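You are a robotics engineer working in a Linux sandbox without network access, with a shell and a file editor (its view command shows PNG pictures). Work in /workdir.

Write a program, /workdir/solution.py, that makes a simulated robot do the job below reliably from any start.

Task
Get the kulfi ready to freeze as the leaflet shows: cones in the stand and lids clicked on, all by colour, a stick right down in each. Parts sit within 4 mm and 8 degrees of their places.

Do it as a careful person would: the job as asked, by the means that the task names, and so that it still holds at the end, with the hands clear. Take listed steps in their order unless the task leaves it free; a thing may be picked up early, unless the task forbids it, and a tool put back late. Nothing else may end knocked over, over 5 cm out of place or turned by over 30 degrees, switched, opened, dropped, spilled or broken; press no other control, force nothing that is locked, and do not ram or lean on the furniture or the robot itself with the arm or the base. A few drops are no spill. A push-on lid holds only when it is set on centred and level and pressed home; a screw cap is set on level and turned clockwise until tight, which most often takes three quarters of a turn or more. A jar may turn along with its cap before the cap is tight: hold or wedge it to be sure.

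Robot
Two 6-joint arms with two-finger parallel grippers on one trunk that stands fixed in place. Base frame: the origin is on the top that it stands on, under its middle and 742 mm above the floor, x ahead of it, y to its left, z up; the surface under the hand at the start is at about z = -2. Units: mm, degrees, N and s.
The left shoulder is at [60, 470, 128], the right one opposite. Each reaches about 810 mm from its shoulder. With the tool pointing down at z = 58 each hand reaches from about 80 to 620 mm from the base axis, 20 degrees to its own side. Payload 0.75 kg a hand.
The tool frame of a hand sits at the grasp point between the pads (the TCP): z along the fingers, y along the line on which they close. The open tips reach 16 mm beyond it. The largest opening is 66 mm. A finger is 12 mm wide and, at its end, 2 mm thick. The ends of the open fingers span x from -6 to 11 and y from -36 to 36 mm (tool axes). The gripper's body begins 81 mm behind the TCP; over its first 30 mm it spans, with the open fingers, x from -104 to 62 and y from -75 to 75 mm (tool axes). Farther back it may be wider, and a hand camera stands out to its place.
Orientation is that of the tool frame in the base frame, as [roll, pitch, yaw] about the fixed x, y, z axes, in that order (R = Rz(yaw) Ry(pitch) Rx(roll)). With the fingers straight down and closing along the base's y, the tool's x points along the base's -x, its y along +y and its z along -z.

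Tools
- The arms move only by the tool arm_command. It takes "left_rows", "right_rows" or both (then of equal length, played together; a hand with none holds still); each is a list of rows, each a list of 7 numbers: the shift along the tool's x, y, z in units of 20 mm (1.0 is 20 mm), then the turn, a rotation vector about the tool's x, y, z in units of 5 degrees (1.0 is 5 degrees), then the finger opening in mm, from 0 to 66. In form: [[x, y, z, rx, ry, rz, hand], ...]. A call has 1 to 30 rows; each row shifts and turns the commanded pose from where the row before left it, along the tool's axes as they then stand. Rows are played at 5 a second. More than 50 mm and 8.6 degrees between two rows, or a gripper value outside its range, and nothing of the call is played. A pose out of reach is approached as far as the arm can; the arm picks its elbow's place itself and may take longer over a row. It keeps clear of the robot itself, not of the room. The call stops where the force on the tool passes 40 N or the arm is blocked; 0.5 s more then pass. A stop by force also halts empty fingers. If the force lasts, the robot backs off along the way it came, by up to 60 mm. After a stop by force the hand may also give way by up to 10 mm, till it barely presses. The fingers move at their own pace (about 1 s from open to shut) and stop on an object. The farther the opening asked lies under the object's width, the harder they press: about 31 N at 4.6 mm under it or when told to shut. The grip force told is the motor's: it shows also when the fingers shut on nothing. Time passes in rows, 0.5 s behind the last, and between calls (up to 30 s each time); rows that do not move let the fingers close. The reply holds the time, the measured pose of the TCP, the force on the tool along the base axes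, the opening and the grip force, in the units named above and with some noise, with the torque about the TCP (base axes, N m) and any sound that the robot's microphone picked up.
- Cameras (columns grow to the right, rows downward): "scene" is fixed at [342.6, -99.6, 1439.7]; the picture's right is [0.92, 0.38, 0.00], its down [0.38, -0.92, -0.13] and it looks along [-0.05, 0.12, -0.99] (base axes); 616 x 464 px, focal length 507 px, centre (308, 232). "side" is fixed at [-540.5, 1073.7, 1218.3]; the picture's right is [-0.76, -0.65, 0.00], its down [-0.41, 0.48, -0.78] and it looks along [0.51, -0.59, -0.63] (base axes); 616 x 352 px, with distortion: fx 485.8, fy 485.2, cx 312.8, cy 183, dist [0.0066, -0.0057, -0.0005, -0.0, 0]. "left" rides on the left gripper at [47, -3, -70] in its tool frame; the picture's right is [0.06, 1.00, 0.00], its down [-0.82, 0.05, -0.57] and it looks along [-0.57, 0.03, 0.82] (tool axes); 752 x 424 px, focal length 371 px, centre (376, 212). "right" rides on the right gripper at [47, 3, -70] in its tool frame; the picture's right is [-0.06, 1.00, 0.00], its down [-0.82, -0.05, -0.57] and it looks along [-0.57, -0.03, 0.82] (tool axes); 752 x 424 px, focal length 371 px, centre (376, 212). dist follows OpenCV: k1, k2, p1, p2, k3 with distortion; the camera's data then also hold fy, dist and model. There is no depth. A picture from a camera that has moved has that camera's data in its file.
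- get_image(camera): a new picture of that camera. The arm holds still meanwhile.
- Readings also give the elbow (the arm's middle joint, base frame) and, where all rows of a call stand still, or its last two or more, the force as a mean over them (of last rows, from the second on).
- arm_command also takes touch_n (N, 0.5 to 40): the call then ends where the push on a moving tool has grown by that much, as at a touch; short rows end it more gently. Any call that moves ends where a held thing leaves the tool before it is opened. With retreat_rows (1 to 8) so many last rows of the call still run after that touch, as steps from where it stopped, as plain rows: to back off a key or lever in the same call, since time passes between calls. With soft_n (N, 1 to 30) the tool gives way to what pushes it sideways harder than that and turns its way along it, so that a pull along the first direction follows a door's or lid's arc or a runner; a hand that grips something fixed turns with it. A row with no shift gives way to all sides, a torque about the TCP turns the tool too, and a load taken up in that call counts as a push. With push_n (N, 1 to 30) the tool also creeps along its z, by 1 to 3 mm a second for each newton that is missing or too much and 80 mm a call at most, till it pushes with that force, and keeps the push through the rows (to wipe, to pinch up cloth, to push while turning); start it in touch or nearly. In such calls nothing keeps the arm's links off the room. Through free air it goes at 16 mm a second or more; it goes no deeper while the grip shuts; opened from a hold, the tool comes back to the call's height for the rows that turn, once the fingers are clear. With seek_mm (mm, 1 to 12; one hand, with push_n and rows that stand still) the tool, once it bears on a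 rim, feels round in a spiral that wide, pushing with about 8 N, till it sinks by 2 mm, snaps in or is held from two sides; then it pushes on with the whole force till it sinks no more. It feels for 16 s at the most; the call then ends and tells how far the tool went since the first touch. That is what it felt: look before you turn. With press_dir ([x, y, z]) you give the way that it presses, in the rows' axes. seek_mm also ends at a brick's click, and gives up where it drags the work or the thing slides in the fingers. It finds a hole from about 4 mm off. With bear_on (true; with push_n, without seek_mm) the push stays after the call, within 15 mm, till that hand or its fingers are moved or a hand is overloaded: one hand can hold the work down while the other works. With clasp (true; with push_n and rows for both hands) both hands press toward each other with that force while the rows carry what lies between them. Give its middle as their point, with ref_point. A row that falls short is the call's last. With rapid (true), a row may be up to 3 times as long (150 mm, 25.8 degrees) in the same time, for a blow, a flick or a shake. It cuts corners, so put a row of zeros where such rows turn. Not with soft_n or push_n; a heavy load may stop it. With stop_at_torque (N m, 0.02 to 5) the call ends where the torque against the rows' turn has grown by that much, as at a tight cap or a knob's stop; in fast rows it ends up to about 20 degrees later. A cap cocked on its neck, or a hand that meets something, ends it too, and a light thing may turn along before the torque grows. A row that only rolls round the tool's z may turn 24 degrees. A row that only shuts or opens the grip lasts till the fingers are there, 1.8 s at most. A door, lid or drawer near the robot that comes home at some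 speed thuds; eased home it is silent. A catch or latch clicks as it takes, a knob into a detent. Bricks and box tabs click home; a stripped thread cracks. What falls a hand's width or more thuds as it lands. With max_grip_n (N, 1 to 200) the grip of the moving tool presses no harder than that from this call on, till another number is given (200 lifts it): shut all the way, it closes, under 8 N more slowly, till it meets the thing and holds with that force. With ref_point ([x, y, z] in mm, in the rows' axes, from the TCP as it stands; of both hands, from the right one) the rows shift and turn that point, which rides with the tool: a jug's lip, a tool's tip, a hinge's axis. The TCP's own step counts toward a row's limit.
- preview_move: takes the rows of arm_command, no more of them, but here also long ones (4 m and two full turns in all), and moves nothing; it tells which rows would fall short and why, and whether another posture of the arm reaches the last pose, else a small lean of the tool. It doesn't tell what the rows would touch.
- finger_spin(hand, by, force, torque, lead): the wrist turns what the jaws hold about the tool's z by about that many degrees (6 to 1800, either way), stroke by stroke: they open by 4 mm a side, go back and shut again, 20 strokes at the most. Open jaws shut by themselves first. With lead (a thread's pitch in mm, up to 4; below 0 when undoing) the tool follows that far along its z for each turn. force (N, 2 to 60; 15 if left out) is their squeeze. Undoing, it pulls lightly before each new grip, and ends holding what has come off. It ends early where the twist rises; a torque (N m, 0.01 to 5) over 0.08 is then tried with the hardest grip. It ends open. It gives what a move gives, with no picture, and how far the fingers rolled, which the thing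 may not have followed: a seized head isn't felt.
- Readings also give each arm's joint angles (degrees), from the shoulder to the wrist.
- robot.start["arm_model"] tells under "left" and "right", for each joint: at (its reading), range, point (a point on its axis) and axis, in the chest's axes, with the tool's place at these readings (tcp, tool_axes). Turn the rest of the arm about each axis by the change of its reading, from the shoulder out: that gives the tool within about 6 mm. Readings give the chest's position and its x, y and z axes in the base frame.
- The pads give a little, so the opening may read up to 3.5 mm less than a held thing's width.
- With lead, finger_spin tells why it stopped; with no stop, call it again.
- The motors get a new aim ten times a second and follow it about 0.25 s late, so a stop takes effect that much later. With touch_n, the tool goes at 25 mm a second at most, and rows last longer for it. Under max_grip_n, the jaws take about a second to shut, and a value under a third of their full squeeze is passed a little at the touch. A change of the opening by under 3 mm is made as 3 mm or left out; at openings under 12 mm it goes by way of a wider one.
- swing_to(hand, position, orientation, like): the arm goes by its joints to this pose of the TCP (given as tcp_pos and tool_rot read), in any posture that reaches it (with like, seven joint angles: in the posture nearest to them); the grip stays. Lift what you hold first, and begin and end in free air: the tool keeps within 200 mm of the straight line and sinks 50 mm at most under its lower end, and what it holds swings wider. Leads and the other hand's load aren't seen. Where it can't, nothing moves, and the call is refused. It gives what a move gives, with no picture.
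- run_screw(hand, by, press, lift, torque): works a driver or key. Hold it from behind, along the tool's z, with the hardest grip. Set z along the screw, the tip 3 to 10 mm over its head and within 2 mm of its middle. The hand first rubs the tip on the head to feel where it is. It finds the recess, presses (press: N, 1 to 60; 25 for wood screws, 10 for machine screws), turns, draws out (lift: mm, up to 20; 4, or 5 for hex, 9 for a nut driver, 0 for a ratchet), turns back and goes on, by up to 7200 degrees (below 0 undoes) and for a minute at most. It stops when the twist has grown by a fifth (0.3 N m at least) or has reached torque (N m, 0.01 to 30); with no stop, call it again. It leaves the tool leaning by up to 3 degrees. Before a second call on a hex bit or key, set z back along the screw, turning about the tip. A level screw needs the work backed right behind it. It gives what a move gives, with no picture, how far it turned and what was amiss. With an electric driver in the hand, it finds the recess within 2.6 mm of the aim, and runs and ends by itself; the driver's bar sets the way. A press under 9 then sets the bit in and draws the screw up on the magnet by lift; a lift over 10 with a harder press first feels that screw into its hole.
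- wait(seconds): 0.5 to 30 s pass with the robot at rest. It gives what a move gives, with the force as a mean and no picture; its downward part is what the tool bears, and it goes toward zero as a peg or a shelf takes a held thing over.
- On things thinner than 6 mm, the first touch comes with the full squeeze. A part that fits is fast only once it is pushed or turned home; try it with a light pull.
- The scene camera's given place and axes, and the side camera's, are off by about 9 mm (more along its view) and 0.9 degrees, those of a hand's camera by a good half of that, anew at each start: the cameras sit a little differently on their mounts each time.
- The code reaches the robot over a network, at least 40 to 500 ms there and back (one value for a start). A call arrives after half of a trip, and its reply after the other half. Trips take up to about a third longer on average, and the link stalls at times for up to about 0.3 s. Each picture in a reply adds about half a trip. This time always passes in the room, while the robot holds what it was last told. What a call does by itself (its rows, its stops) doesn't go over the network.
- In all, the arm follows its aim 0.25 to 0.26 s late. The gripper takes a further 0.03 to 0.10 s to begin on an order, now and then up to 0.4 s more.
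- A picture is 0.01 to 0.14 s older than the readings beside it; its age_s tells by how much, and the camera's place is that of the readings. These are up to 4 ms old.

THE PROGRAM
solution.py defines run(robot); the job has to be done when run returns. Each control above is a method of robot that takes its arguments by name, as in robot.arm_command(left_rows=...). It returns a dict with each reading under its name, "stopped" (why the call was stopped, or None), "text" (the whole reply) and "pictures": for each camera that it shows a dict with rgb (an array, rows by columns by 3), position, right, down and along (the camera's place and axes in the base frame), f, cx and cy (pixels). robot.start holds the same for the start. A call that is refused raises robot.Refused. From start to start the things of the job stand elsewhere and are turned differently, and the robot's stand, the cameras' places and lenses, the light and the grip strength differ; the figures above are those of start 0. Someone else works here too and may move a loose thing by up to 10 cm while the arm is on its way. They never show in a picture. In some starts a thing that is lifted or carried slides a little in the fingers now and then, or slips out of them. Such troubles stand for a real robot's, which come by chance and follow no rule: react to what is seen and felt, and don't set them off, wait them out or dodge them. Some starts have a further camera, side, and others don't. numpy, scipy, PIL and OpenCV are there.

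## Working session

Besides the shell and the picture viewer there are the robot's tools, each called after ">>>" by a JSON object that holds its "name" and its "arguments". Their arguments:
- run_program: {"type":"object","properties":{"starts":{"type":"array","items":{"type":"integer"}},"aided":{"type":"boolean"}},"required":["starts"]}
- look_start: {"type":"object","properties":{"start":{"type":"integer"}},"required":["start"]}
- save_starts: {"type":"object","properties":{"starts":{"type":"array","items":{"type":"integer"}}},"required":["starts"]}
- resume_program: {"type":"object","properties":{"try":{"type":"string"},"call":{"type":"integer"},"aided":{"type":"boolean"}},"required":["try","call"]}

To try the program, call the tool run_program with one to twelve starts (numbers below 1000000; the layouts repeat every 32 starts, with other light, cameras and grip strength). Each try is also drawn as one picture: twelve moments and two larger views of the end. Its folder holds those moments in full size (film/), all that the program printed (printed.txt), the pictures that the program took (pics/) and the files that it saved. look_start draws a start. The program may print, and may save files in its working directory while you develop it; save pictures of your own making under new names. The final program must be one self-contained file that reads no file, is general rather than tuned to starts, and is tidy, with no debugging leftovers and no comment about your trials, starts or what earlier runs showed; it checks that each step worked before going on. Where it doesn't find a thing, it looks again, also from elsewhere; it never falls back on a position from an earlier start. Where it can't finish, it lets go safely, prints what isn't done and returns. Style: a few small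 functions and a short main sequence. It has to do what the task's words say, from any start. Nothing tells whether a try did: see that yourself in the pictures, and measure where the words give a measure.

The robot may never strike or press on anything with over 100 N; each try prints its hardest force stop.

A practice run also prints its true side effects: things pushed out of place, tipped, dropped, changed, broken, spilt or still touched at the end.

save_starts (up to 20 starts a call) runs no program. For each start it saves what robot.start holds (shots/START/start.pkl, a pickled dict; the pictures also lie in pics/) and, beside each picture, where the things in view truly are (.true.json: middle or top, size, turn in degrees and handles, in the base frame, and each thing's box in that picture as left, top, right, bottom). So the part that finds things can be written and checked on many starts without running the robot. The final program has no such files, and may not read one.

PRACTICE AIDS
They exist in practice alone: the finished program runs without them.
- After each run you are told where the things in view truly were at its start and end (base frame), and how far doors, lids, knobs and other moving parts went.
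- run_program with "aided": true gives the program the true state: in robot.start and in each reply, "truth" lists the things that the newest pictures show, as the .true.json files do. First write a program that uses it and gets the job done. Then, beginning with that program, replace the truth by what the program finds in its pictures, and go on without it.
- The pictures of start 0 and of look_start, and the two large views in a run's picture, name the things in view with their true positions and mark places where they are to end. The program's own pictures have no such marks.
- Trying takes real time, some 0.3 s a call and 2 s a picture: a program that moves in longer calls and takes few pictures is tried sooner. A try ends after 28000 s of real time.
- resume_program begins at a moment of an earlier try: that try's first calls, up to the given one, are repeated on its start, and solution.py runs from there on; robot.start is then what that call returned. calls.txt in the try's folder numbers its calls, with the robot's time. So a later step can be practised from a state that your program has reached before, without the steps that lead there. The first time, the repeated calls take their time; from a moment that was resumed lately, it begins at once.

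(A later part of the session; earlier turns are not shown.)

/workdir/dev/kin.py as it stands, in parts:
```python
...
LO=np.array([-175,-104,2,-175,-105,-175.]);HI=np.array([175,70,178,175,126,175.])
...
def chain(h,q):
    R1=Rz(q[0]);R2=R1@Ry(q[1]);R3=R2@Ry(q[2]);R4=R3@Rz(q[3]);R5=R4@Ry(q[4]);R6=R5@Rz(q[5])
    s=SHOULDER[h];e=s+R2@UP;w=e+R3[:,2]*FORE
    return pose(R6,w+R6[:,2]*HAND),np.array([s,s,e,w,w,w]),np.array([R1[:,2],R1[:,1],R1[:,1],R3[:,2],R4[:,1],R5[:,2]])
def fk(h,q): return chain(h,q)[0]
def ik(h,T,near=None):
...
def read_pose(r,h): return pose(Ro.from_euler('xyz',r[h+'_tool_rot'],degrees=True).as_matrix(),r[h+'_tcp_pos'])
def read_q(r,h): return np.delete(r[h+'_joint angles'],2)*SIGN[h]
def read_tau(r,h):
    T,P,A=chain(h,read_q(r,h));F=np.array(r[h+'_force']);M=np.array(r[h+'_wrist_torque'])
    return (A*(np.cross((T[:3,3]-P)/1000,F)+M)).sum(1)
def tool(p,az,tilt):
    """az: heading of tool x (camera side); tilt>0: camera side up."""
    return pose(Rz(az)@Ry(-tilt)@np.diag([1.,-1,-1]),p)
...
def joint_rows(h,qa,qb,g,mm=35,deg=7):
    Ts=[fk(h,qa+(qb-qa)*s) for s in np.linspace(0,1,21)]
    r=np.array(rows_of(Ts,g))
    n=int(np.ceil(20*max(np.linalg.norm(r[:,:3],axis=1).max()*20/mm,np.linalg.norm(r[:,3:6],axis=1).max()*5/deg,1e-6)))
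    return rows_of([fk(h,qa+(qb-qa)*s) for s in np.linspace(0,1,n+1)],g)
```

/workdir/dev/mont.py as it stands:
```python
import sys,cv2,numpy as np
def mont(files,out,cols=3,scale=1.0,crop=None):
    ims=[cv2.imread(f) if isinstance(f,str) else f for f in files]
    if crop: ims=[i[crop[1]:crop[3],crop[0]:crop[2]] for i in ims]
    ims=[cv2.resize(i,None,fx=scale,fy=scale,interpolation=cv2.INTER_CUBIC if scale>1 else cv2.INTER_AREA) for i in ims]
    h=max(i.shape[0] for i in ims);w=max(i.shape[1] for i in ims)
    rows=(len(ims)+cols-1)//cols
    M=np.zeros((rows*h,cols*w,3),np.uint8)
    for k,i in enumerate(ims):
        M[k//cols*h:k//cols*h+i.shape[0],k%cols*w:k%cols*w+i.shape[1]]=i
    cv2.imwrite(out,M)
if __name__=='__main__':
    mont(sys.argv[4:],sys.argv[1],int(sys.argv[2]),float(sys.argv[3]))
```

```bash
cd /workdir; ls runs/005_start0; cat > dev/a1.py <<'E'
from kin import *
import sys
for d in sys.argv[1:]:
    L=pickle.load(open(d+'/log.pkl','rb'))
    for h in ('left','right'):
        X=[];Y=[];Q=[]
        for hh,qc,rows,r in L:
            if hh!=h: continue
            q=ik(h,read_pose(r,h));X.append(qc-q);Y.append(read_tau(r,h));Q.append(qc)
        X=np.array(X);Y=np.array(Y);Q=np.array(Q)
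        if d==sys.argv[1] and h=='left':
            for i in range(0,32): print(Q[i]-Q[i-1],X[i],Y[i])
        for j in range(6):
            A=np.c_[Y[:,j],np.kron(np.eye(4),np.ones((15,1)))]
            c=np.linalg.lstsq(A,X[:,j],rcond=None)[0];print(h,j,c,np.std(A@c-X[:,j]).round(3),np.percentile(Y[:,j],[3,97]),np.percentile(X[:,j]-A[:,1:]@c[1:],[3,97]))
E
python3 dev/a1.py runs/005_start0 runs/005_start1
```

```text
calls.txt
film
film.png
log.pkl
pics
printed.txt
solution.py
[-16.24  26.17 -19.47   0.11  -6.44 -15.92] [ 0.07 -0.84 -0.14  0.13 -0.08 -0.04] [-0.67  0.14 -2.71 -0.33 -1.81  0.02]
[ 0.15 -0.16  0.77  0.13 -0.64  0.43] [-0.04 -0.47 -0.53  0.23  0.34  0.24] [-0.11  0.2  -2.64 -0.14 -1.83 -0.07]
[ 1.41  1.3  -1.61 -1.64 -0.11 -0.38] [ 0.16  0.81 -1.3  -0.19  0.32 -0.16] [-0.05  0.7   2.18  0.07  1.33 -0.01]
[-4.35 -1.4  -0.65  0.64  0.09 -0.43] [-0.49 -0.5  -0.63  0.23  0.28 -0.18] [-0.04  1.51  1.2  -0.03 -0.18  0.02]
[ 3.28  1.51  1.34  2.52 -0.15  0.8 ] [ 0.28  0.95 -0.21  0.47  0.2   0.21] [-0.11 -0.96 -1.36 -0.12 -0.22 -0.01]
[ 0.59 -1.14 -0.74 -2.75  0.25 -0.16] [ 0.24 -0.22 -0.75 -0.16  0.4   0.12] [-0.4   0.96  1.33 -0.12  0.22  0.02]
[-2.3  -0.36  0.7   1.76  0.81  0.16] [-0.31 -0.53 -0.26  0.3   0.51  0.03] [ 0.35  0.01 -2.11  0.1  -1.69 -0.03]
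[ 0.43  0.1   1.13  1.14 -1.77  1.39] [ 0.2  -0.43 -0.22  0.23  0.16  0.14] [-0.29  0.02 -2.67 -0.2  -1.68 -0.03]
[ 2.4   1.09 -0.62 -2.17  3.26  0.54] [ 0.35  0.6  -0.82 -0.17  0.69  0.36] [-0.17  0.79  1.41 -0.06  0.31 -0.02]
[ 0.55  0.64  0.11 -1.07 -1.75 -1.56] [ 0.09  1.01 -0.55 -0.03 -0.31 -0.4 ] [-0.25  0.43  2.8   0.01  1.91  0.05]
[-2.81 -1.38 -0.21  1.8  -0.59 -1.12] [-0.35 -0.33 -0.43  0.38  0.02 -0.03] [0.06 1.35 1.6  0.01 0.49 0.03]
[ 0.43 -0.78  0.65 -0.6   0.76  0.2 ] [-0.03 -1.05  0.32  0.16  0.28  0.05] [-0.02  0.37 -2.56  0.02 -2.22 -0.02]
[ 1.01  1.25 -0.55 -0.85 -0.14  0.47] [ 0.    0.17 -0.17  0.01  0.    0.05] [-0.45  1.14  1.72 -0.18  0.33 -0.02]
[-0.29 -0.97  0.59  0.44 -0.36  0.13] [-0.33 -0.81  0.42  0.24 -0.28  0.04] [ 0.27 -0.04 -2.47  0.13 -1.54 -0.  ]
[-0.48  1.31 -0.82  0.34  0.14 -1.01] [-0.19  0.47 -0.39  0.09 -0.06 -0.36] [ 0.18  0.66  0.85  0.06  0.31 -0.  ]
[-11.66   8.83  -5.37   9.7  -27.71  26.29] [-0.03  0.95 -0.47 -0.1  -0.64  0.58] [ 0.22  0.71  2.95 -0.19  2.03 -0.05]
[-1.53  0.76  0.7   1.55 -0.91  2.03] [-0.15  1.13 -0.09 -0.05 -0.13  0.23] [-0.24 -1.81 -1.56  0.   -0.23 -0.03]
[ 1.19  1.13 -1.22 -2.44  1.21 -0.79] [ 0.15  1.23 -1.1  -0.37  0.67 -0.11] [ 0.    0.87  3.35 -0.21  1.93 -0.  ]
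[ 0.54 -2.59 -1.09 -0.8   0.3  -0.05] [ 0.17 -1.34 -0.49 -0.12  0.02 -0.06] [-0.89  2.28  1.35 -0.34 -0.06  0.07]
[-0.39 -0.59  2.66  0.15 -1.46 -0.44] [-0.01 -1.34  0.29 -0.22 -0.32 -0.04] [-0.09 -0.39 -3.53  0.13 -2.27 -0.03]
[-2.5   1.75 -1.75  1.67  0.76 -0.5 ] [-0.2   0.53 -0.91 -0.02  0.54 -0.03] [ 0.82  0.92  2.69  0.05  1.5  -0.04]
[ 3.53 -1.37  2.4   0.74  1.1   1.16] [ 0.48 -0.97  0.28 -0.33  0.08  0.53] [-0.6  -0.13 -2.73 -0.11 -2.1  -0.05]
[ 0.11  1.92 -1.61 -2.58 -1.17 -2.32] [ 0.11  0.91 -0.51 -0.1  -0.35 -0.5 ] [-0.1   0.41  2.71 -0.09  1.98  0.07]
[-2.65 -0.7  -0.77  0.48 -1.09  1.25] [-0.13  0.2  -0.07 -0.18 -0.6   0.46] [ 0.54  1.47  2.89 -0.1   1.65 -0.07]
[2.14 1.28 0.67 2.49 2.93 1.06] [0.25 0.87 0.36 0.02 0.44 0.16] [-0.43 -1.57 -1.18 -0.14 -0.39 -0.06]
[-1.61 -0.97  0.19 -1.04 -1.5  -1.19] [-0.31 -0.31  0.49 -0.2  -0.43 -0.29] [ 0.5  -0.99 -1.72  0.36 -0.68  0.02]
[ 1.34 -0.79 -1.12 -0.27 -0.59  0.35] [ 0.31 -1.14  0.16 -0.07 -0.56 -0.07] [-0.12  1.64  1.63 -0.19  0.65 -0.03]
[-0.3   0.22  0.53 -0.2   0.4  -1.28] [-0.05 -0.86  0.61  0.04 -0.03 -0.64] [-0.7  -0.75 -2.45 -0.01 -1.56  0.05]
[ 0.29 -0.09 -0.17 -0.94  0.26  0.59] [ 0.28 -1.03  0.42 -0.41  0.08  0.15] [-0.23 -0.21 -2.72  0.15 -1.96  0.04]
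[-0.42 -0.07  1.5   1.17 -0.21 -0.59] [-0.2  -1.07  0.88  0.03 -0.34 -0.39] [-0.24 -0.18 -2.26  0.04 -1.77 -0.01]
[22.87 -8.99  4.78  2.64 35.77 76.77] [-0.3  -1.02  0.3   0.64  0.54 -0.15] [-0.72  0.15 -2.71 -0.14 -2.1   0.  ]
[1.98 1.1  1.28 0.06 1.1  0.45] [-0.32  0.16  0.46  0.5   0.24 -0.16] [-0.27 -0.97 -1.65  0.09 -0.67  0.01]
left 0 [-0.33 -0.06  0.01 -0.42 -0.87] 0.201 [-0.7   0.54] [-0.36  0.47]
left 1 [-0.28  0.06 -0.11 -0.12  0.11] 0.729 [-1.12  1.63] [-1.14  1.26]
left 2 [-0.17 -0.42 -0.02 -0.29 -0.2 ] 0.281 [-2.74  2.9 ] [-0.88  0.77]
left 3 [-0.24  0.12 -0.15  0.35  0.46] 0.205 [-0.33  0.24] [-0.37  0.34]
left 4 [-0.06  0.14 -0.11  0.19  0.13] 0.323 [-2.15  1.94] [-0.53  0.62]
left 5 [-4.9  -0.01 -0.04 -0.27 -0.9 ] 0.211 [-0.06  0.06] [-0.45  0.58]
right 0 [-0.27  0.11 -0.05  0.29  0.5 ] 0.2 [-0.55  0.62] [-0.46  0.35]
right 1 [-0.23 -0.25 -0.1  -0.46  0.32] 0.707 [-1.22  1.54] [-1.05  1.2 ]
right 2 [-0.2   0.08 -0.26 -0.27 -0.27] 0.268 [-2.95  3.  ] [-0.77  0.72]
right 3 [-0.36 -0.06  0.12 -0.38 -0.45] 0.171 [-0.3   0.27] [-0.32  0.3 ]
right 4 [-0.06 -0.1  -0.03  0.26  0.28] 0.298 [-2.04  1.95] [-0.46  0.62]
right 5 [-2.89  0.14 -0.1   0.14  0.42] 0.237 [-0.05  0.06] [-0.5   0.47]
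left 0 [-0.25 -0.06 -0.05 -0.25 -0.37] 0.185 [-0.65  0.45] [-0.35  0.3 ]
left 1 [-0.22 -0.3   0.16 -0.16  0.38] 0.698 [-1.07  1.77] [-1.01  1.15]
left 2 [-0.2  -0.08 -0.2  -0.18 -0.53] 0.315 [-3.01  2.91] [-0.84  0.79]
left 3 [-0.31  0.08 -0.17  0.34  0.38] 0.2 [-0.32  0.33] [-0.36  0.33]
left 4 [-0.06  0.01 -0.22  0.17  0.22] 0.26 [-2.09  1.59] [-0.42  0.53]
left 5 [-2.17 -0.02  0.01 -0.18 -0.37] 0.222 [-0.05  0.06] [-0.38  0.41]
right 0 [-0.34  0.02 -0.16  0.12  0.44] 0.208 [-0.49  0.68] [-0.39  0.4 ]
right 1 [-0.14 -0.17 -0.19 -0.78  0.2 ] 0.706 [-1.68  1.81] [-1.14  1.29]
right 2 [-0.18 -0.19  0.02 -0.12 -0.17] 0.271 [-3.04  3.67] [-0.74  0.75]
right 3 [-0.29 -0.05  0.2  -0.34 -0.35] 0.209 [-0.23  0.33] [-0.36  0.37]
right 4 [-0.06  0.08 -0.18  0.12  0.12] 0.338 [-2.13  2.37] [-0.51  0.58]
right 5 [-4.97  0.02 -0.24  0.08  0.44] 0.295 [-0.06  0.05] [-0.49  0.67]
```

```bash
cd /workdir; cat > dev/a1.py <<'E'
from kin import *
import sys
def tau(r,h,back):
    T,P,A=chain(h,read_q(r,h));F=np.array(r[h+'_force']);M=np.array(r[h+'_wrist_torque'])
    return (A*(np.cross((T[:3,3]-back*T[:3,2]-P)/1000,F)+M)).sum(1)
for d in sys.argv[1:]:
    L=pickle.load(open(d+'/log.pkl','rb'))
    for h in ('left','right'):
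      for back in (150,200):
        X=[];Y=[];Q=[]
        for hh,qc,rows,r in L:
            if hh!=h: continue
            q=ik(h,read_pose(r,h));X.append(qc-q);Y.append(tau(r,h,back));Q.append(qc)
        X=np.array(X);Y=np.array(Y);Q=np.array(Q)
        if d==sys.argv[1] and h=='left' and back==200:
            for i in range(0,32): print(Q[i]-Q[i-1],X[i],Y[i])
        o=[]
        for j in range(6):
            A=np.c_[Y[:,j],np.kron(np.eye(4),np.ones((15,1)))]
            c=np.linalg.lstsq(A,X[:,j],rcond=None)[0];o.append((c[0],np.std(A@c-X[:,j])))
        print(h,back,np.array(o).T)
E
python3 dev/a1.py runs/005_start0 runs/005_start1
```

```text
left 150 [[-0.43 -0.75 -0.3  -1.74 -0.42 -4.9 ]
 [ 0.2   0.27  0.27  0.18  0.29  0.21]]
[-16.24  26.17 -19.47   0.11  -6.44 -15.92] [ 0.07 -0.84 -0.14  0.13 -0.08 -0.04] [-0.68  2.16 -0.69  0.04  0.21  0.02]
[ 0.15 -0.16  0.77  0.13 -0.64  0.43] [-0.04 -0.47 -0.53  0.23  0.34  0.24] [-0.12  2.2  -0.64 -0.04  0.17 -0.07]
[ 1.41  1.3  -1.61 -1.64 -0.11 -0.38] [ 0.16  0.81 -1.3  -0.19  0.32 -0.16] [-0.02 -0.41  1.07  0.07  0.22 -0.01]
[-4.35 -1.4  -0.65  0.64  0.09 -0.43] [-0.49 -0.5  -0.63  0.23  0.28 -0.18] [-0.04  1.5   1.19 -0.04 -0.19  0.02]
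[ 3.28  1.51  1.34  2.52 -0.15  0.8 ] [ 0.28  0.95 -0.21  0.47  0.2   0.21] [-0.1  -0.52 -0.92 -0.08  0.22 -0.01]
[ 0.59 -1.14 -0.74 -2.75  0.25 -0.16] [ 0.24 -0.22 -0.75 -0.16  0.4   0.12] [-0.39  0.55  0.92  0.07 -0.19  0.02]
[-2.3  -0.36  0.7   1.76  0.81  0.16] [-0.31 -0.53 -0.26  0.3   0.51  0.03] [ 0.36  1.48 -0.64 -0.08 -0.22 -0.03]
[ 0.43  0.1   1.13  1.14 -1.77  1.39] [ 0.2  -0.43 -0.22  0.23  0.16  0.14] [-0.24  1.95 -0.74 -0.07  0.25 -0.03]
[ 2.4   1.09 -0.62 -2.17  3.26  0.54] [ 0.35  0.6  -0.82 -0.17  0.69  0.36] [-0.17  0.26  0.88  0.04 -0.22 -0.02]
[ 0.55  0.64  0.11 -1.07 -1.75 -1.56] [ 0.09  1.01 -0.55 -0.03 -0.31 -0.4 ] [-0.21 -1.26  1.11  0.07  0.22  0.05]
[-2.81 -1.38 -0.21  1.8  -0.59 -1.12] [-0.35 -0.33 -0.43  0.38  0.02 -0.03] [ 0.06  1.03  1.28 -0.04  0.17  0.03]
[ 0.43 -0.78  0.65 -0.6   0.76  0.2 ] [-0.03 -1.05  0.32  0.16  0.28  0.05] [-0.03  2.37 -0.56  0.05 -0.23 -0.02]
[ 1.01  1.25 -0.55 -0.85 -0.14  0.47] [ 0.    0.17 -0.17  0.01  0.    0.05] [-0.44  0.57  1.15  0.05 -0.24 -0.02]
[-0.29 -0.97  0.59  0.44 -0.36  0.13] [-0.33 -0.81  0.42  0.24 -0.28  0.04] [ 0.24  1.7  -0.73  0.01  0.2  -0.  ]
[-0.48  1.31 -0.82  0.34  0.14 -1.01] [-0.19  0.47 -0.39  0.09 -0.06 -0.36] [ 0.19  0.46  0.65 -0.05  0.11 -0.  ]
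[-11.66   8.83  -5.37   9.7  -27.71  26.29] [-0.03  0.95 -0.47 -0.1  -0.64  0.58] [-0.03 -1.09  1.15 -0.06  0.21 -0.05]
[-1.53  0.76  0.7   1.55 -0.91  2.03] [-0.15  1.13 -0.09 -0.05 -0.13  0.23] [-0.17 -1.31 -1.06 -0.05  0.28 -0.03]
[ 1.19  1.13 -1.22 -2.44  1.21 -0.79] [ 0.15  1.23 -1.1  -0.37  0.67 -0.11] [-0.24 -1.3   1.18  0.01 -0.25 -0.  ]
[ 0.54 -2.59 -1.09 -0.8   0.3  -0.05] [ 0.17 -1.34 -0.49 -0.12  0.02 -0.06] [-0.73  2.16  1.23  0.06 -0.15  0.07]
[-0.39 -0.59  2.66  0.15 -1.46 -0.44] [-0.01 -1.34  0.29 -0.22 -0.32 -0.04] [ 0.19  2.1  -1.04 -0.04  0.23 -0.03]
[-2.5   1.75 -1.75  1.67  0.76 -0.5 ] [-0.2   0.53 -0.91 -0.02  0.54 -0.03] [ 0.5  -0.74  1.03 -0.05 -0.18 -0.04]
[ 3.53 -1.37  2.4   0.74  1.1   1.16] [ 0.48 -0.97  0.28 -0.33  0.08  0.53] [-0.24  1.73 -0.87 -0.09 -0.2  -0.05]
[ 0.11  1.92 -1.61 -2.58 -1.17 -2.32] [ 0.11  0.91 -0.51 -0.1  -0.35 -0.5 ] [-0.26 -1.32  0.98  0.08  0.24  0.07]
[-2.65 -0.7  -0.77  0.48 -1.09  1.25] [-0.13  0.2  -0.07 -0.18 -0.6   0.46] [ 0.32 -0.01  1.41 -0.11  0.15 -0.07]
[2.14 1.28 0.67 2.49 2.93 1.06] [0.25 0.87 0.36 0.02 0.44 0.16] [-0.37 -1.42 -1.03 -0.08 -0.23 -0.06]
[-1.61 -0.97  0.19 -1.04 -1.5  -1.19] [-0.31 -0.31  0.49 -0.2  -0.43 -0.29] [ 0.53 -0.05 -0.78  0.05  0.25  0.02]
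[ 1.34 -0.79 -1.12 -0.27 -0.59  0.35] [ 0.31 -1.14  0.16 -0.07 -0.56 -0.07] [-0.12  1.16  1.15 -0.03  0.17 -0.03]
[-0.3   0.22  0.53 -0.2   0.4  -1.28] [-0.05 -0.86  0.61  0.04 -0.03 -0.64] [-0.42  0.74 -0.96  0.07 -0.04  0.05]
[ 0.29 -0.09 -0.17 -0.94  0.26  0.59] [ 0.28 -1.03  0.42 -0.41  0.08  0.15] [ 0.02  1.69 -0.82  0.06 -0.04  0.04]
[-0.42 -0.07  1.5   1.17 -0.21 -0.59] [-0.2  -1.07  0.88  0.03 -0.34 -0.39] [-0.02  1.32 -0.76 -0.02 -0.26 -0.01]
[22.87 -8.99  4.78  2.64 35.77 76.77] [-0.3  -1.02  0.3   0.64  0.54 -0.15] [-0.36  2.04 -0.82 -0.05 -0.18  0.  ]
[1.98 1.1  1.28 0.06 1.1  0.45] [-0.32  0.16  0.46  0.5   0.24 -0.16] [-0.17 -0.52 -1.19  0.02 -0.2   0.01]
left 200 [[-0.44 -0.64 -0.36 -2.05 -1.17 -4.9 ]
 [ 0.2   0.22  0.29  0.17  0.23  0.21]]
right 150 [[-0.27 -0.76 -0.34 -1.6  -0.42 -2.89]
 [ 0.2   0.25  0.24  0.14  0.27  0.24]]
right 200 [[-0.25 -0.64 -0.43 -1.95 -1.01 -2.89]
 [ 0.21  0.18  0.25  0.13  0.22  0.24]]
left 150 [[-0.3  -0.76 -0.34 -1.73 -0.42 -2.17]
 [ 0.19  0.32  0.29  0.17  0.23  0.22]]
left 200 [[-0.29 -0.65 -0.42 -2.19 -1.09 -2.17]
 [ 0.19  0.28  0.29  0.15  0.18  0.22]]
right 150 [[-0.51 -0.73 -0.3  -1.7  -0.45 -4.97]
 [ 0.2   0.28  0.26  0.18  0.3   0.29]]
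right 200 [[-0.55 -0.61 -0.37 -2.7  -1.16 -4.97]
 [ 0.2   0.22  0.26  0.15  0.24  0.29]]
```

```bash
cd /workdir; cat > dev/rob.py <<'E'
LOG=[]
class Arm:
    def __init__(s,robot,h):
        s.robot=robot;s.h=h;s.r=robot.start;s.qc=ik(h,read_pose(s.r,h));s.g=66
    def send(s,rows,**kw):
        for i in range(0,len(rows),30):
            s.r=s.robot.arm_command(**{s.h+'_rows':rows[i:i+30]},**kw)
            if s.r['stopped']: print('STOP',s.r['stopped']);break
        LOG.append(dict(kind='move',h=s.h,qc=s.qc.copy(),rows=rows,kw=kw,r={k:v for k,v in s.r.items() if k not in('pictures',)}))
        return s.r
    def go(s,q,g=None,mm=35,deg=7,**kw):
        if g is not None: s.g=g
        rows=joint_rows(s.h,s.qc,np.array(q,float),s.g,mm,deg);s.qc=np.array(q,float)
        return s.send(rows,**kw)
    def grip(s,g,**kw):
        s.g=g;return s.send([[0,0,0,0,0,0,g]],**kw)
    @property
    def q(s): return ik(s.h,read_pose(s.r,s.h))
    @property
    def T(s): return read_pose(s.r,s.h)
    def shot(s,tag='',cam=None):
        cam=cam or s.h
        r=s.robot.get_image(camera=cam)
        LOG.append(dict(kind='shot',h=s.h,cam=cam,tag=tag,pic=r['pictures'][cam],truth=r.get('truth'),text=r['text'],r={k:v for k,v in s.r.items() if k not in('truth','pictures')}))
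        return r
PARK=np.array([0,-50,115,0,100,0.])
def ok(q,m=4): return q is not None and (q>LO+m).all() and (q<HI-m).all() and q[2]>25
E
cat > dev/e2.py <<'E'
def run(robot):
  try:
    rng=np.random.default_rng(0)
    A={h:Arm(robot,h) for h in('left','right')}
    st=np.array([t for t in robot.start['truth'] if t['name']=='kulfi stand'][0]['centre'])+[0,0,27]
    for a in A.values(): a.go(PARK)
    t=time.time();r=a.shot('scene','scene');print(r.keys(),r['text'],time.time()-t)
    for h,a in A.items():
        for g in (0,20,40,66):
            a.grip(g);a.shot('grip')
        qs=[]
        while len(qs)<26:
            T=tool([0,0,0],rng.uniform(-180,180),rng.uniform(-30,45));T[:3,:3]=T[:3,:3]@Ro.from_euler('x',rng.uniform(-25,25),degrees=True).as_matrix()
            v=np.array([47,0,-70])+rng.uniform(210,330)*np.array([-.3,0,.95])
            T[:3,3]=st-T[:3,:3]@v
            q=ik(h,T)
            if ok(q) and T[2,3]>170 and T[0,3]<430 and q[4]>25: qs.append(q)
        qs.sort(key=lambda q:q[5])
        for q in qs:
            mid=(a.qc+q)/2
            if min(fk(h,a.qc+(q-a.qc)*s)[2,3] for s in np.linspace(0,1,9))<165: a.go(mid-[0,8,0,0,0,0])
            a.go(q);a.shot('stand')
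        a.go(PARK)
  finally:
    pickle.dump(LOG,open('log.pkl','wb'))
E
cat dev/kin.py dev/rob.py dev/e2.py > solution.py
```

```text
(no output)
```

>>> {"name": "run_program", "arguments": {"starts": [0,3,5], "aided": true}}

```text
start 0: the program ran to its end; ended at 152 s after 126 calls; force stops 0; side effects: none; picture: runs/006_start0/film.png
truly, at the start (base frame, mm): kulfi stand middle [319.0, -7.0, 25.0], turned -84.0 degrees; blue kulfi cone middle [463.0, 427.0, 50.0], turned 85.0 degrees; kulfi stick middle [224.0, -359.0, 75.0], turned -98.0 degrees; green kulfi cone middle [269.0, 401.0, 50.0], turned -96.0 degrees; kulfi stick middle [273.0, -366.0, 75.0], turned -98.0 degrees; orange kulfi cone middle [458.0, 214.0, 50.0], turned -154.0 degrees; kulfi stick middle [323.0, -373.0, 75.0], turned -98.0 degrees; pink kulfi cone middle [317.0, 357.0, 50.0], turned -177.0 degrees; kulfi stick middle [372.0, -380.0, 75.0], turned -98.0 degrees; brown kulfi cone middle [213.0, 168.0, 15.0], turned 6.0 degrees; blue kulfi lid middle [225.0, -242.0, 19.0], turned 168.0 degrees; green kulfi lid middle [378.0, -305.0, 19.0], turned -98.0 degrees; orange kulfi lid middle [491.0, -279.0, 16.0], turned 83.0 degrees; pink kulfi lid middle [289.0, -292.0, 19.0], turned -98.0 degrees; brown kulfi lid middle [344.0, -224.0, 19.0], turned -98.0 degrees; lid board middle [333.0, -299.0, 19.0], turned -98.0 degrees
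truly, at the end (base frame, mm): kulfi stand middle [319.0, -7.0, 25.0], turned -84.0 degrees; blue kulfi cone middle [463.0, 427.0, 50.0], turned 85.0 degrees; kulfi stick middle [224.0, -359.0, 75.0], turned -98.0 degrees; green kulfi cone middle [269.0, 401.0, 50.0], turned -96.0 degrees; kulfi stick middle [273.0, -366.0, 75.0], turned -98.0 degrees; orange kulfi cone middle [458.0, 214.0, 50.0], turned -154.0 degrees; kulfi stick middle [323.0, -373.0, 75.0], turned -98.0 degrees; pink kulfi cone middle [317.0, 357.0, 50.0], turned -177.0 degrees; kulfi stick middle [372.0, -380.0, 75.0], turned -98.0 degrees; brown kulfi cone middle [213.0, 168.0, 15.0], turned 6.0 degrees; kulfi stick middle [422.0, -387.0, 75.0], turned -98.0 degrees; blue kulfi lid middle [225.0, -242.0, 19.0], turned 168.0 degrees; green kulfi lid middle [378.0, -305.0, 19.0], turned -98.0 degrees; orange kulfi lid middle [491.0, -279.0, 16.0], turned 83.0 degrees; pink kulfi lid middle [289.0, -292.0, 19.0], turned -98.0 degrees; brown kulfi lid middle [344.0, -224.0, 19.0], turned -98.0 degrees
dict_keys(['stopped', 'text', 'taken', 'truth', 'pictures']) taken 0.7869362831115723

start 3: the program ran to its end; ended at 156 s after 128 calls; force stops 0; side effects: none; picture: runs/006_start3/film.png
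truly, at the start (base frame, mm): kulfi stand middle [345.0, -22.0, 17.0], turned -107.0 degrees; blue kulfi cone middle [485.0, 367.0, 7.0], turned -52.0 degrees; kulfi stick middle [270.0, -412.0, 68.0], turned -84.0 degrees; green kulfi cone middle [192.0, 379.0, 43.0], turned -110.0 degrees; kulfi stick middle [320.0, -407.0, 68.0], turned -84.0 degrees; orange kulfi cone middle [398.0, 162.0, 43.0], turned -107.0 degrees; kulfi stick middle [369.0, -402.0, 68.0], turned -84.0 degrees; pink kulfi cone middle [311.0, 275.0, 43.0], turned -84.0 degrees; kulfi stick middle [419.0, -397.0, 68.0], turned -84.0 degrees; brown kulfi cone middle [250.0, 168.0, 43.0], turned -46.0 degrees; kulfi stick middle [469.0, -392.0, 68.0], turned -84.0 degrees; blue kulfi lid middle [244.0, -256.0, 11.0], turned -25.0 degrees; green kulfi lid middle [407.0, -323.0, 11.0], turned -84.0 degrees; orange kulfi lid middle [460.0, -220.0, 11.0], turned -115.0 degrees; pink kulfi lid middle [317.0, -332.0, 11.0], turned -84.0 degrees; brown kulfi lid middle [354.0, -223.0, 11.0], turned 129.0 degrees
truly, at the end (base frame, mm): kulfi stand middle [345.0, -22.0, 17.0], turned -107.0 degrees; blue kulfi cone middle [485.0, 367.0, 7.0], turned -52.0 degrees; kulfi stick middle [270.0, -412.0, 68.0], turned -84.0 degrees; green kulfi cone middle [192.0, 379.0, 43.0], turned -110.0 degrees; kulfi stick middle [320.0, -407.0, 68.0], turned -84.0 degrees; orange kulfi cone middle [398.0, 162.0, 43.0], turned -107.0 degrees; kulfi stick middle [369.0, -402.0, 68.0], turned -84.0 degrees; pink kulfi cone middle [311.0, 275.0, 43.0], turned -84.0 degrees; kulfi stick middle [419.0, -397.0, 68.0], turned -84.0 degrees; brown kulfi cone middle [250.0, 168.0, 43.0], turned -46.0 degrees; kulfi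 stick middle [469.0, -392.0, 68.0], turned -84.0 degrees; blue kulfi lid middle [244.0, -256.0, 11.0], turned -25.0 degrees; green kulfi lid middle [407.0, -323.0, 11.0], turned -84.0 degrees; orange kulfi lid middle [460.0, -220.0, 11.0], turned -115.0 degrees; pink kulfi lid middle [317.0, -332.0, 11.0], turned -84.0 degrees; brown kulfi lid middle [354.0, -223.0, 11.0], turned 129.0 degrees
dict_keys(['stopped', 'text', 'taken', 'truth', 'pictures']) taken 0.8263335227966309

start 5: the program ran to its end; ended at 173 s after 128 calls; force stops 0; side effects: none; picture: runs/006_start5/film.png
truly, at the start (base frame, mm): kulfi stand middle [307.0, -92.0, 26.0], turned 169.0 degrees; blue kulfi cone middle [447.0, 310.0, 52.0], turned -91.0 degrees; kulfi stick middle [249.0, -425.0, 77.0], turned -85.0 degrees; green kulfi cone middle [188.0, 299.0, 42.0], turned -46.0 degrees; kulfi stick middle [299.0, -421.0, 77.0], turned -85.0 degrees; orange kulfi cone middle [425.0, 72.0, 16.0], turned 177.0 degrees; kulfi stick middle [349.0, -416.0, 77.0], turned -85.0 degrees; pink kulfi cone middle [366.0, 247.0, 52.0], turned -91.0 degrees; kulfi stick middle [398.0, -412.0, 77.0], turned -85.0 degrees; brown kulfi cone middle [244.0, 207.0, 52.0], turned 35.0 degrees; kulfi stick middle [448.0, -407.0, 77.0], turned -85.0 degrees; blue kulfi lid middle [169.0, -320.0, 10.0], turned 34.0 degrees; green kulfi lid middle [392.0, -363.0, 20.0], turned 72.0 degrees; orange kulfi lid middle [421.0, -232.0, 20.0], turned 84.0 degrees; pink kulfi lid middle [297.0, -346.0, 20.0], turned -85.0 degrees; brown kulfi lid middle [335.0, -267.0, 20.0], turned -85.0 degrees
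truly, at the end (base frame, mm): kulfi stand middle [307.0, -92.0, 26.0], turned 169.0 degrees; blue kulfi cone middle [447.0, 310.0, 52.0], turned -91.0 degrees; kulfi stick middle [249.0, -425.0, 77.0], turned -85.0 degrees; green kulfi cone middle [188.0, 299.0, 42.0], turned -46.0 degrees; kulfi stick middle [299.0, -421.0, 77.0], turned -85.0 degrees; orange kulfi cone middle [425.0, 72.0, 16.0], turned 177.0 degrees; kulfi stick middle [349.0, -416.0, 77.0], turned -85.0 degrees; pink kulfi cone middle [366.0, 247.0, 52.0], turned -91.0 degrees; kulfi stick middle [398.0, -412.0, 77.0], turned -85.0 degrees; brown kulfi cone middle [244.0, 207.0, 52.0], turned 35.0 degrees; kulfi stick middle [448.0, -407.0, 77.0], turned -85.0 degrees; blue kulfi lid middle [169.0, -320.0, 10.0], turned 34.0 degrees; green kulfi lid middle [392.0, -363.0, 20.0], turned 72.0 degrees; orange kulfi lid middle [421.0, -232.0, 20.0], turned 84.0 degrees; pink kulfi lid middle [297.0, -346.0, 20.0], turned -85.0 degrees; brown kulfi lid middle [335.0, -267.0, 20.0], turned -85.0 degrees
dict_keys(['stopped', 'text', 'taken', 'truth', 'pictures']) taken 0.8778290748596191
```

```bash
cd /workdir; cat > dev/ld.py <<'E'
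import pickle,glob,cv2,numpy as np
from mont import mont
def load(d): return pickle.load(open(glob.glob(f'/workdir/runs/{d}/log.pkl')[0],'rb'))
def shots(d,tag=None): return [e for e in load(d) if e['kind']=='shot' and (tag is None or e['tag'].startswith(tag))]
def bgr(e): return np.ascontiguousarray(e['pic']['rgb'][...,::-1])
E
cd dev; python3 -c "
from ld import *
S=shots('006_start0')
mont([bgr(e) for e in S[1:5]+S[5:31:5]+S[36::12]],'../pics/m1.png',3,.85)
"
```

```text
(no output)
```

View /workdir/pics/m1.png

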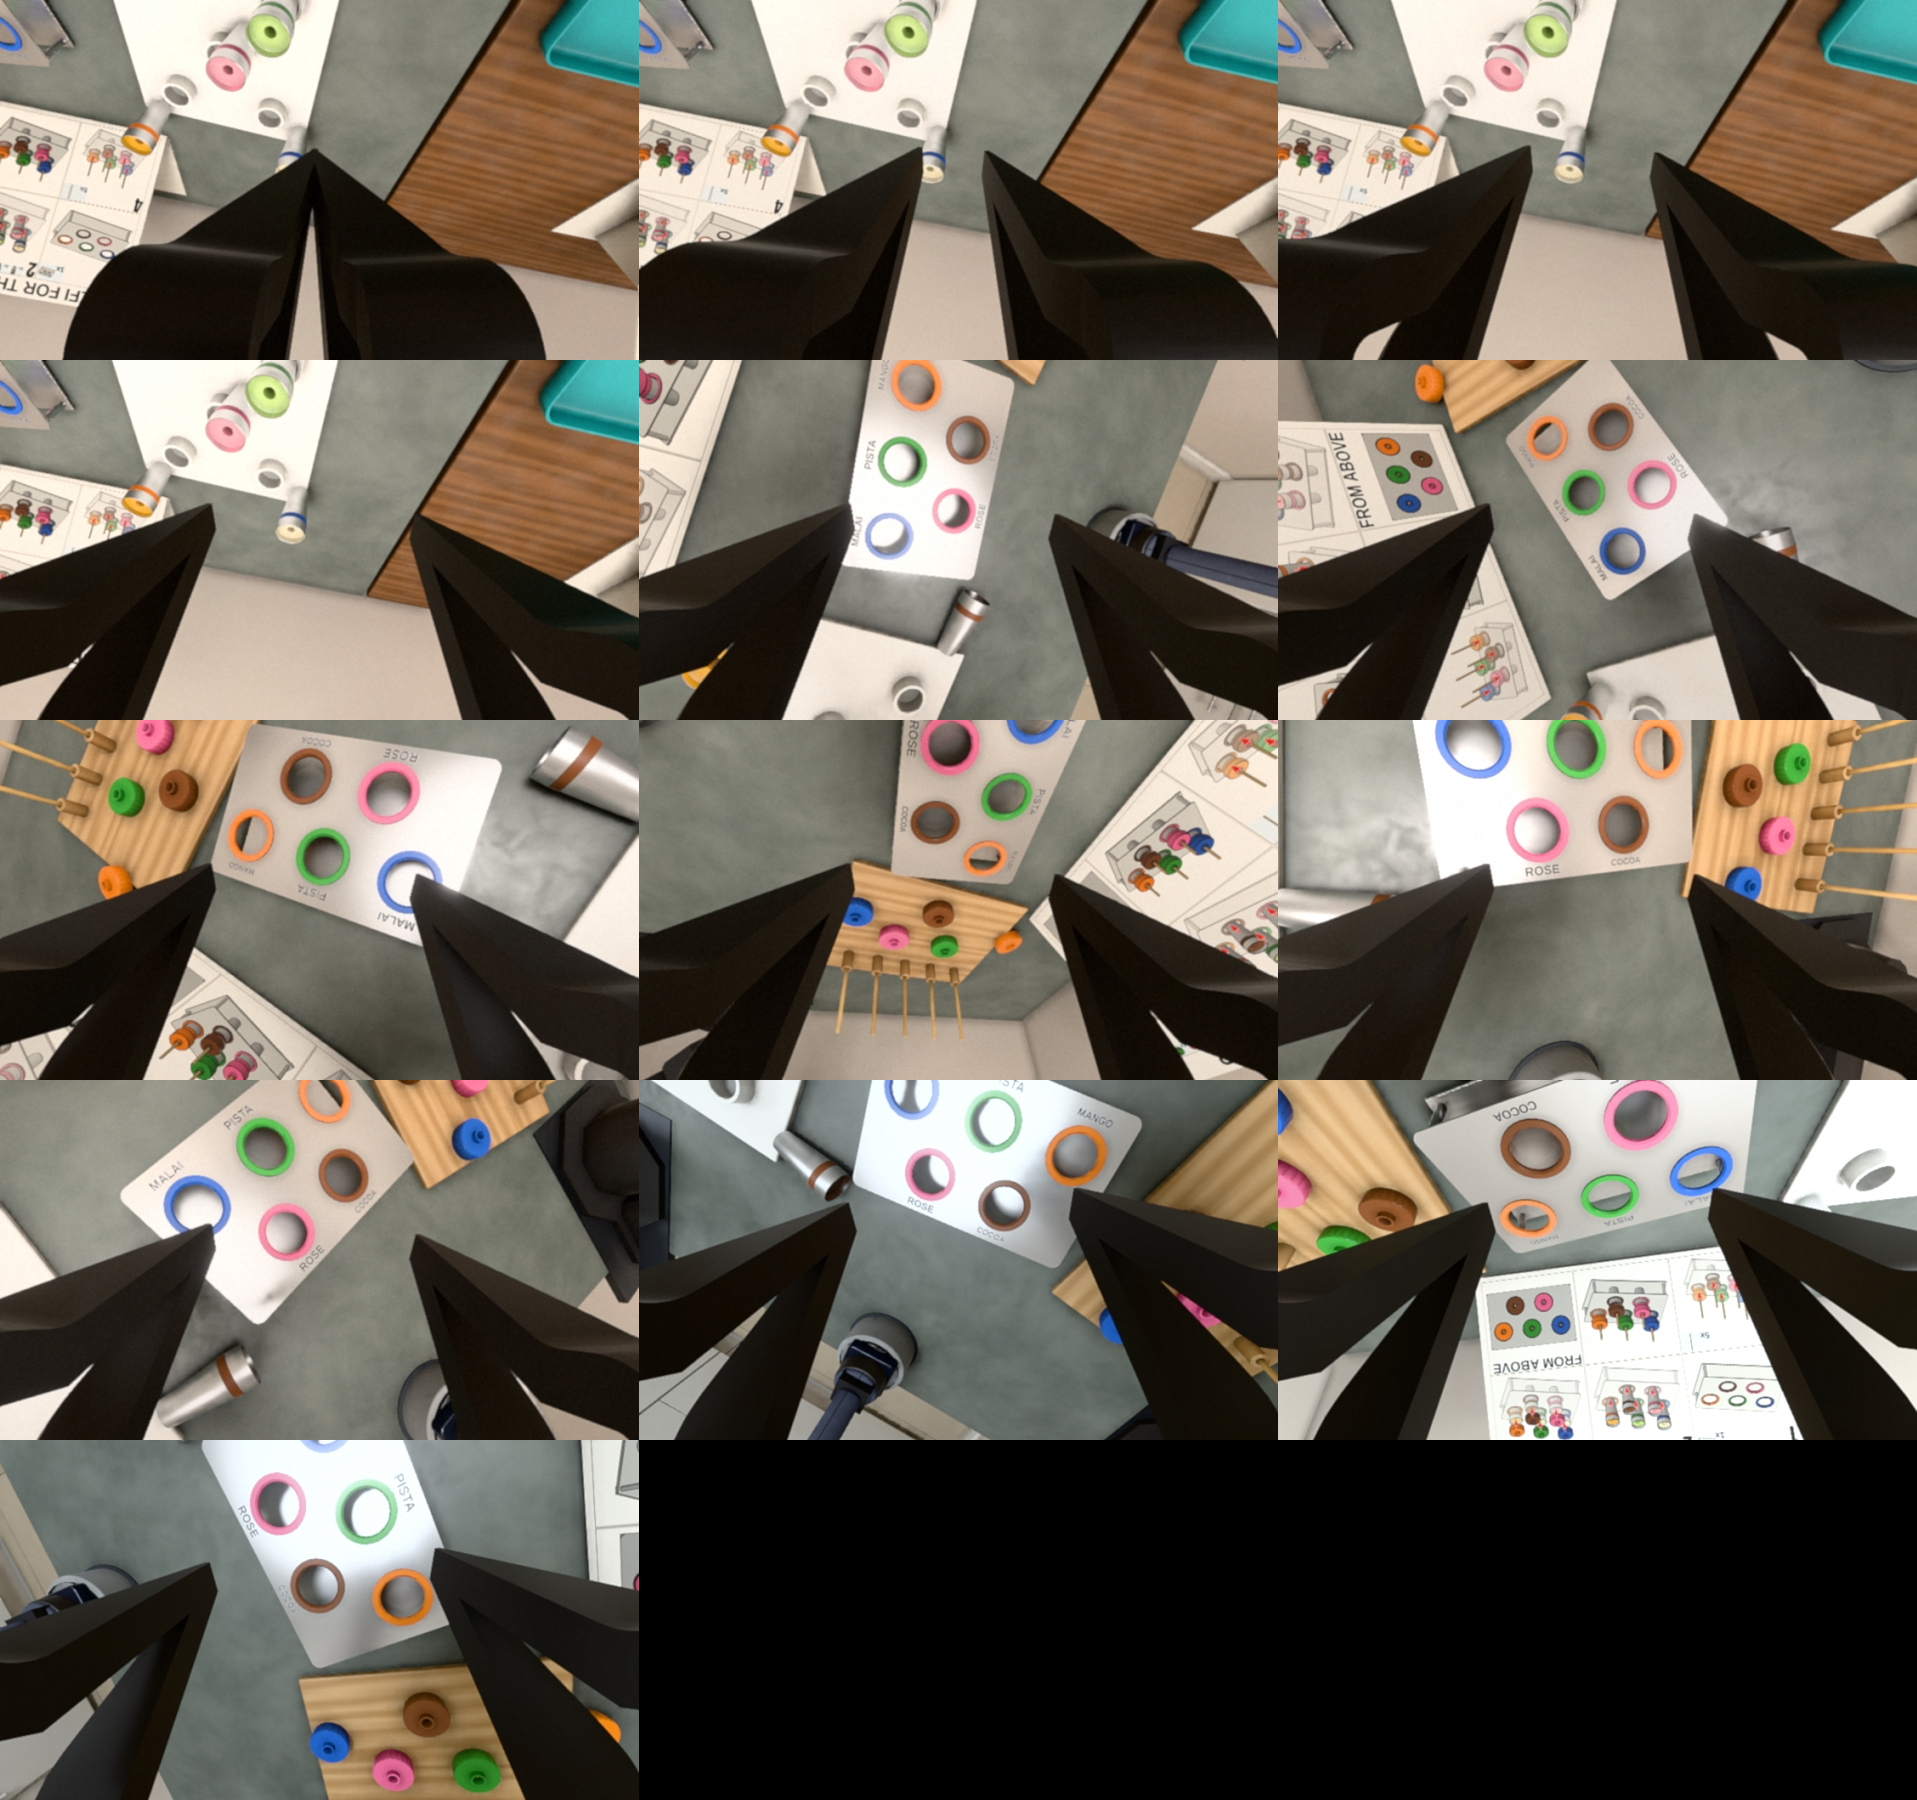

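```bash
cd /workdir/dev; python3 -c "
from ld import *
S=shots('006_start0')
L=S[1:5]+S[5:31:5]+S[36::12]
def cr(e,x,y,w=200,h=150): return bgr(e)[y:y+h,x:x+w]
mont([cr(L[6],260,20),cr(L[6],552,0),cr(L[11],240,10),cr(L[11],0,80),cr(L[12],360,274),cr(L[8],552,10),cr(L[10],100,20),cr(L[3],200,0),cr(L[7],200,220)],'../pics/m1.png',3,3)
"
```

```text
(no output)
```

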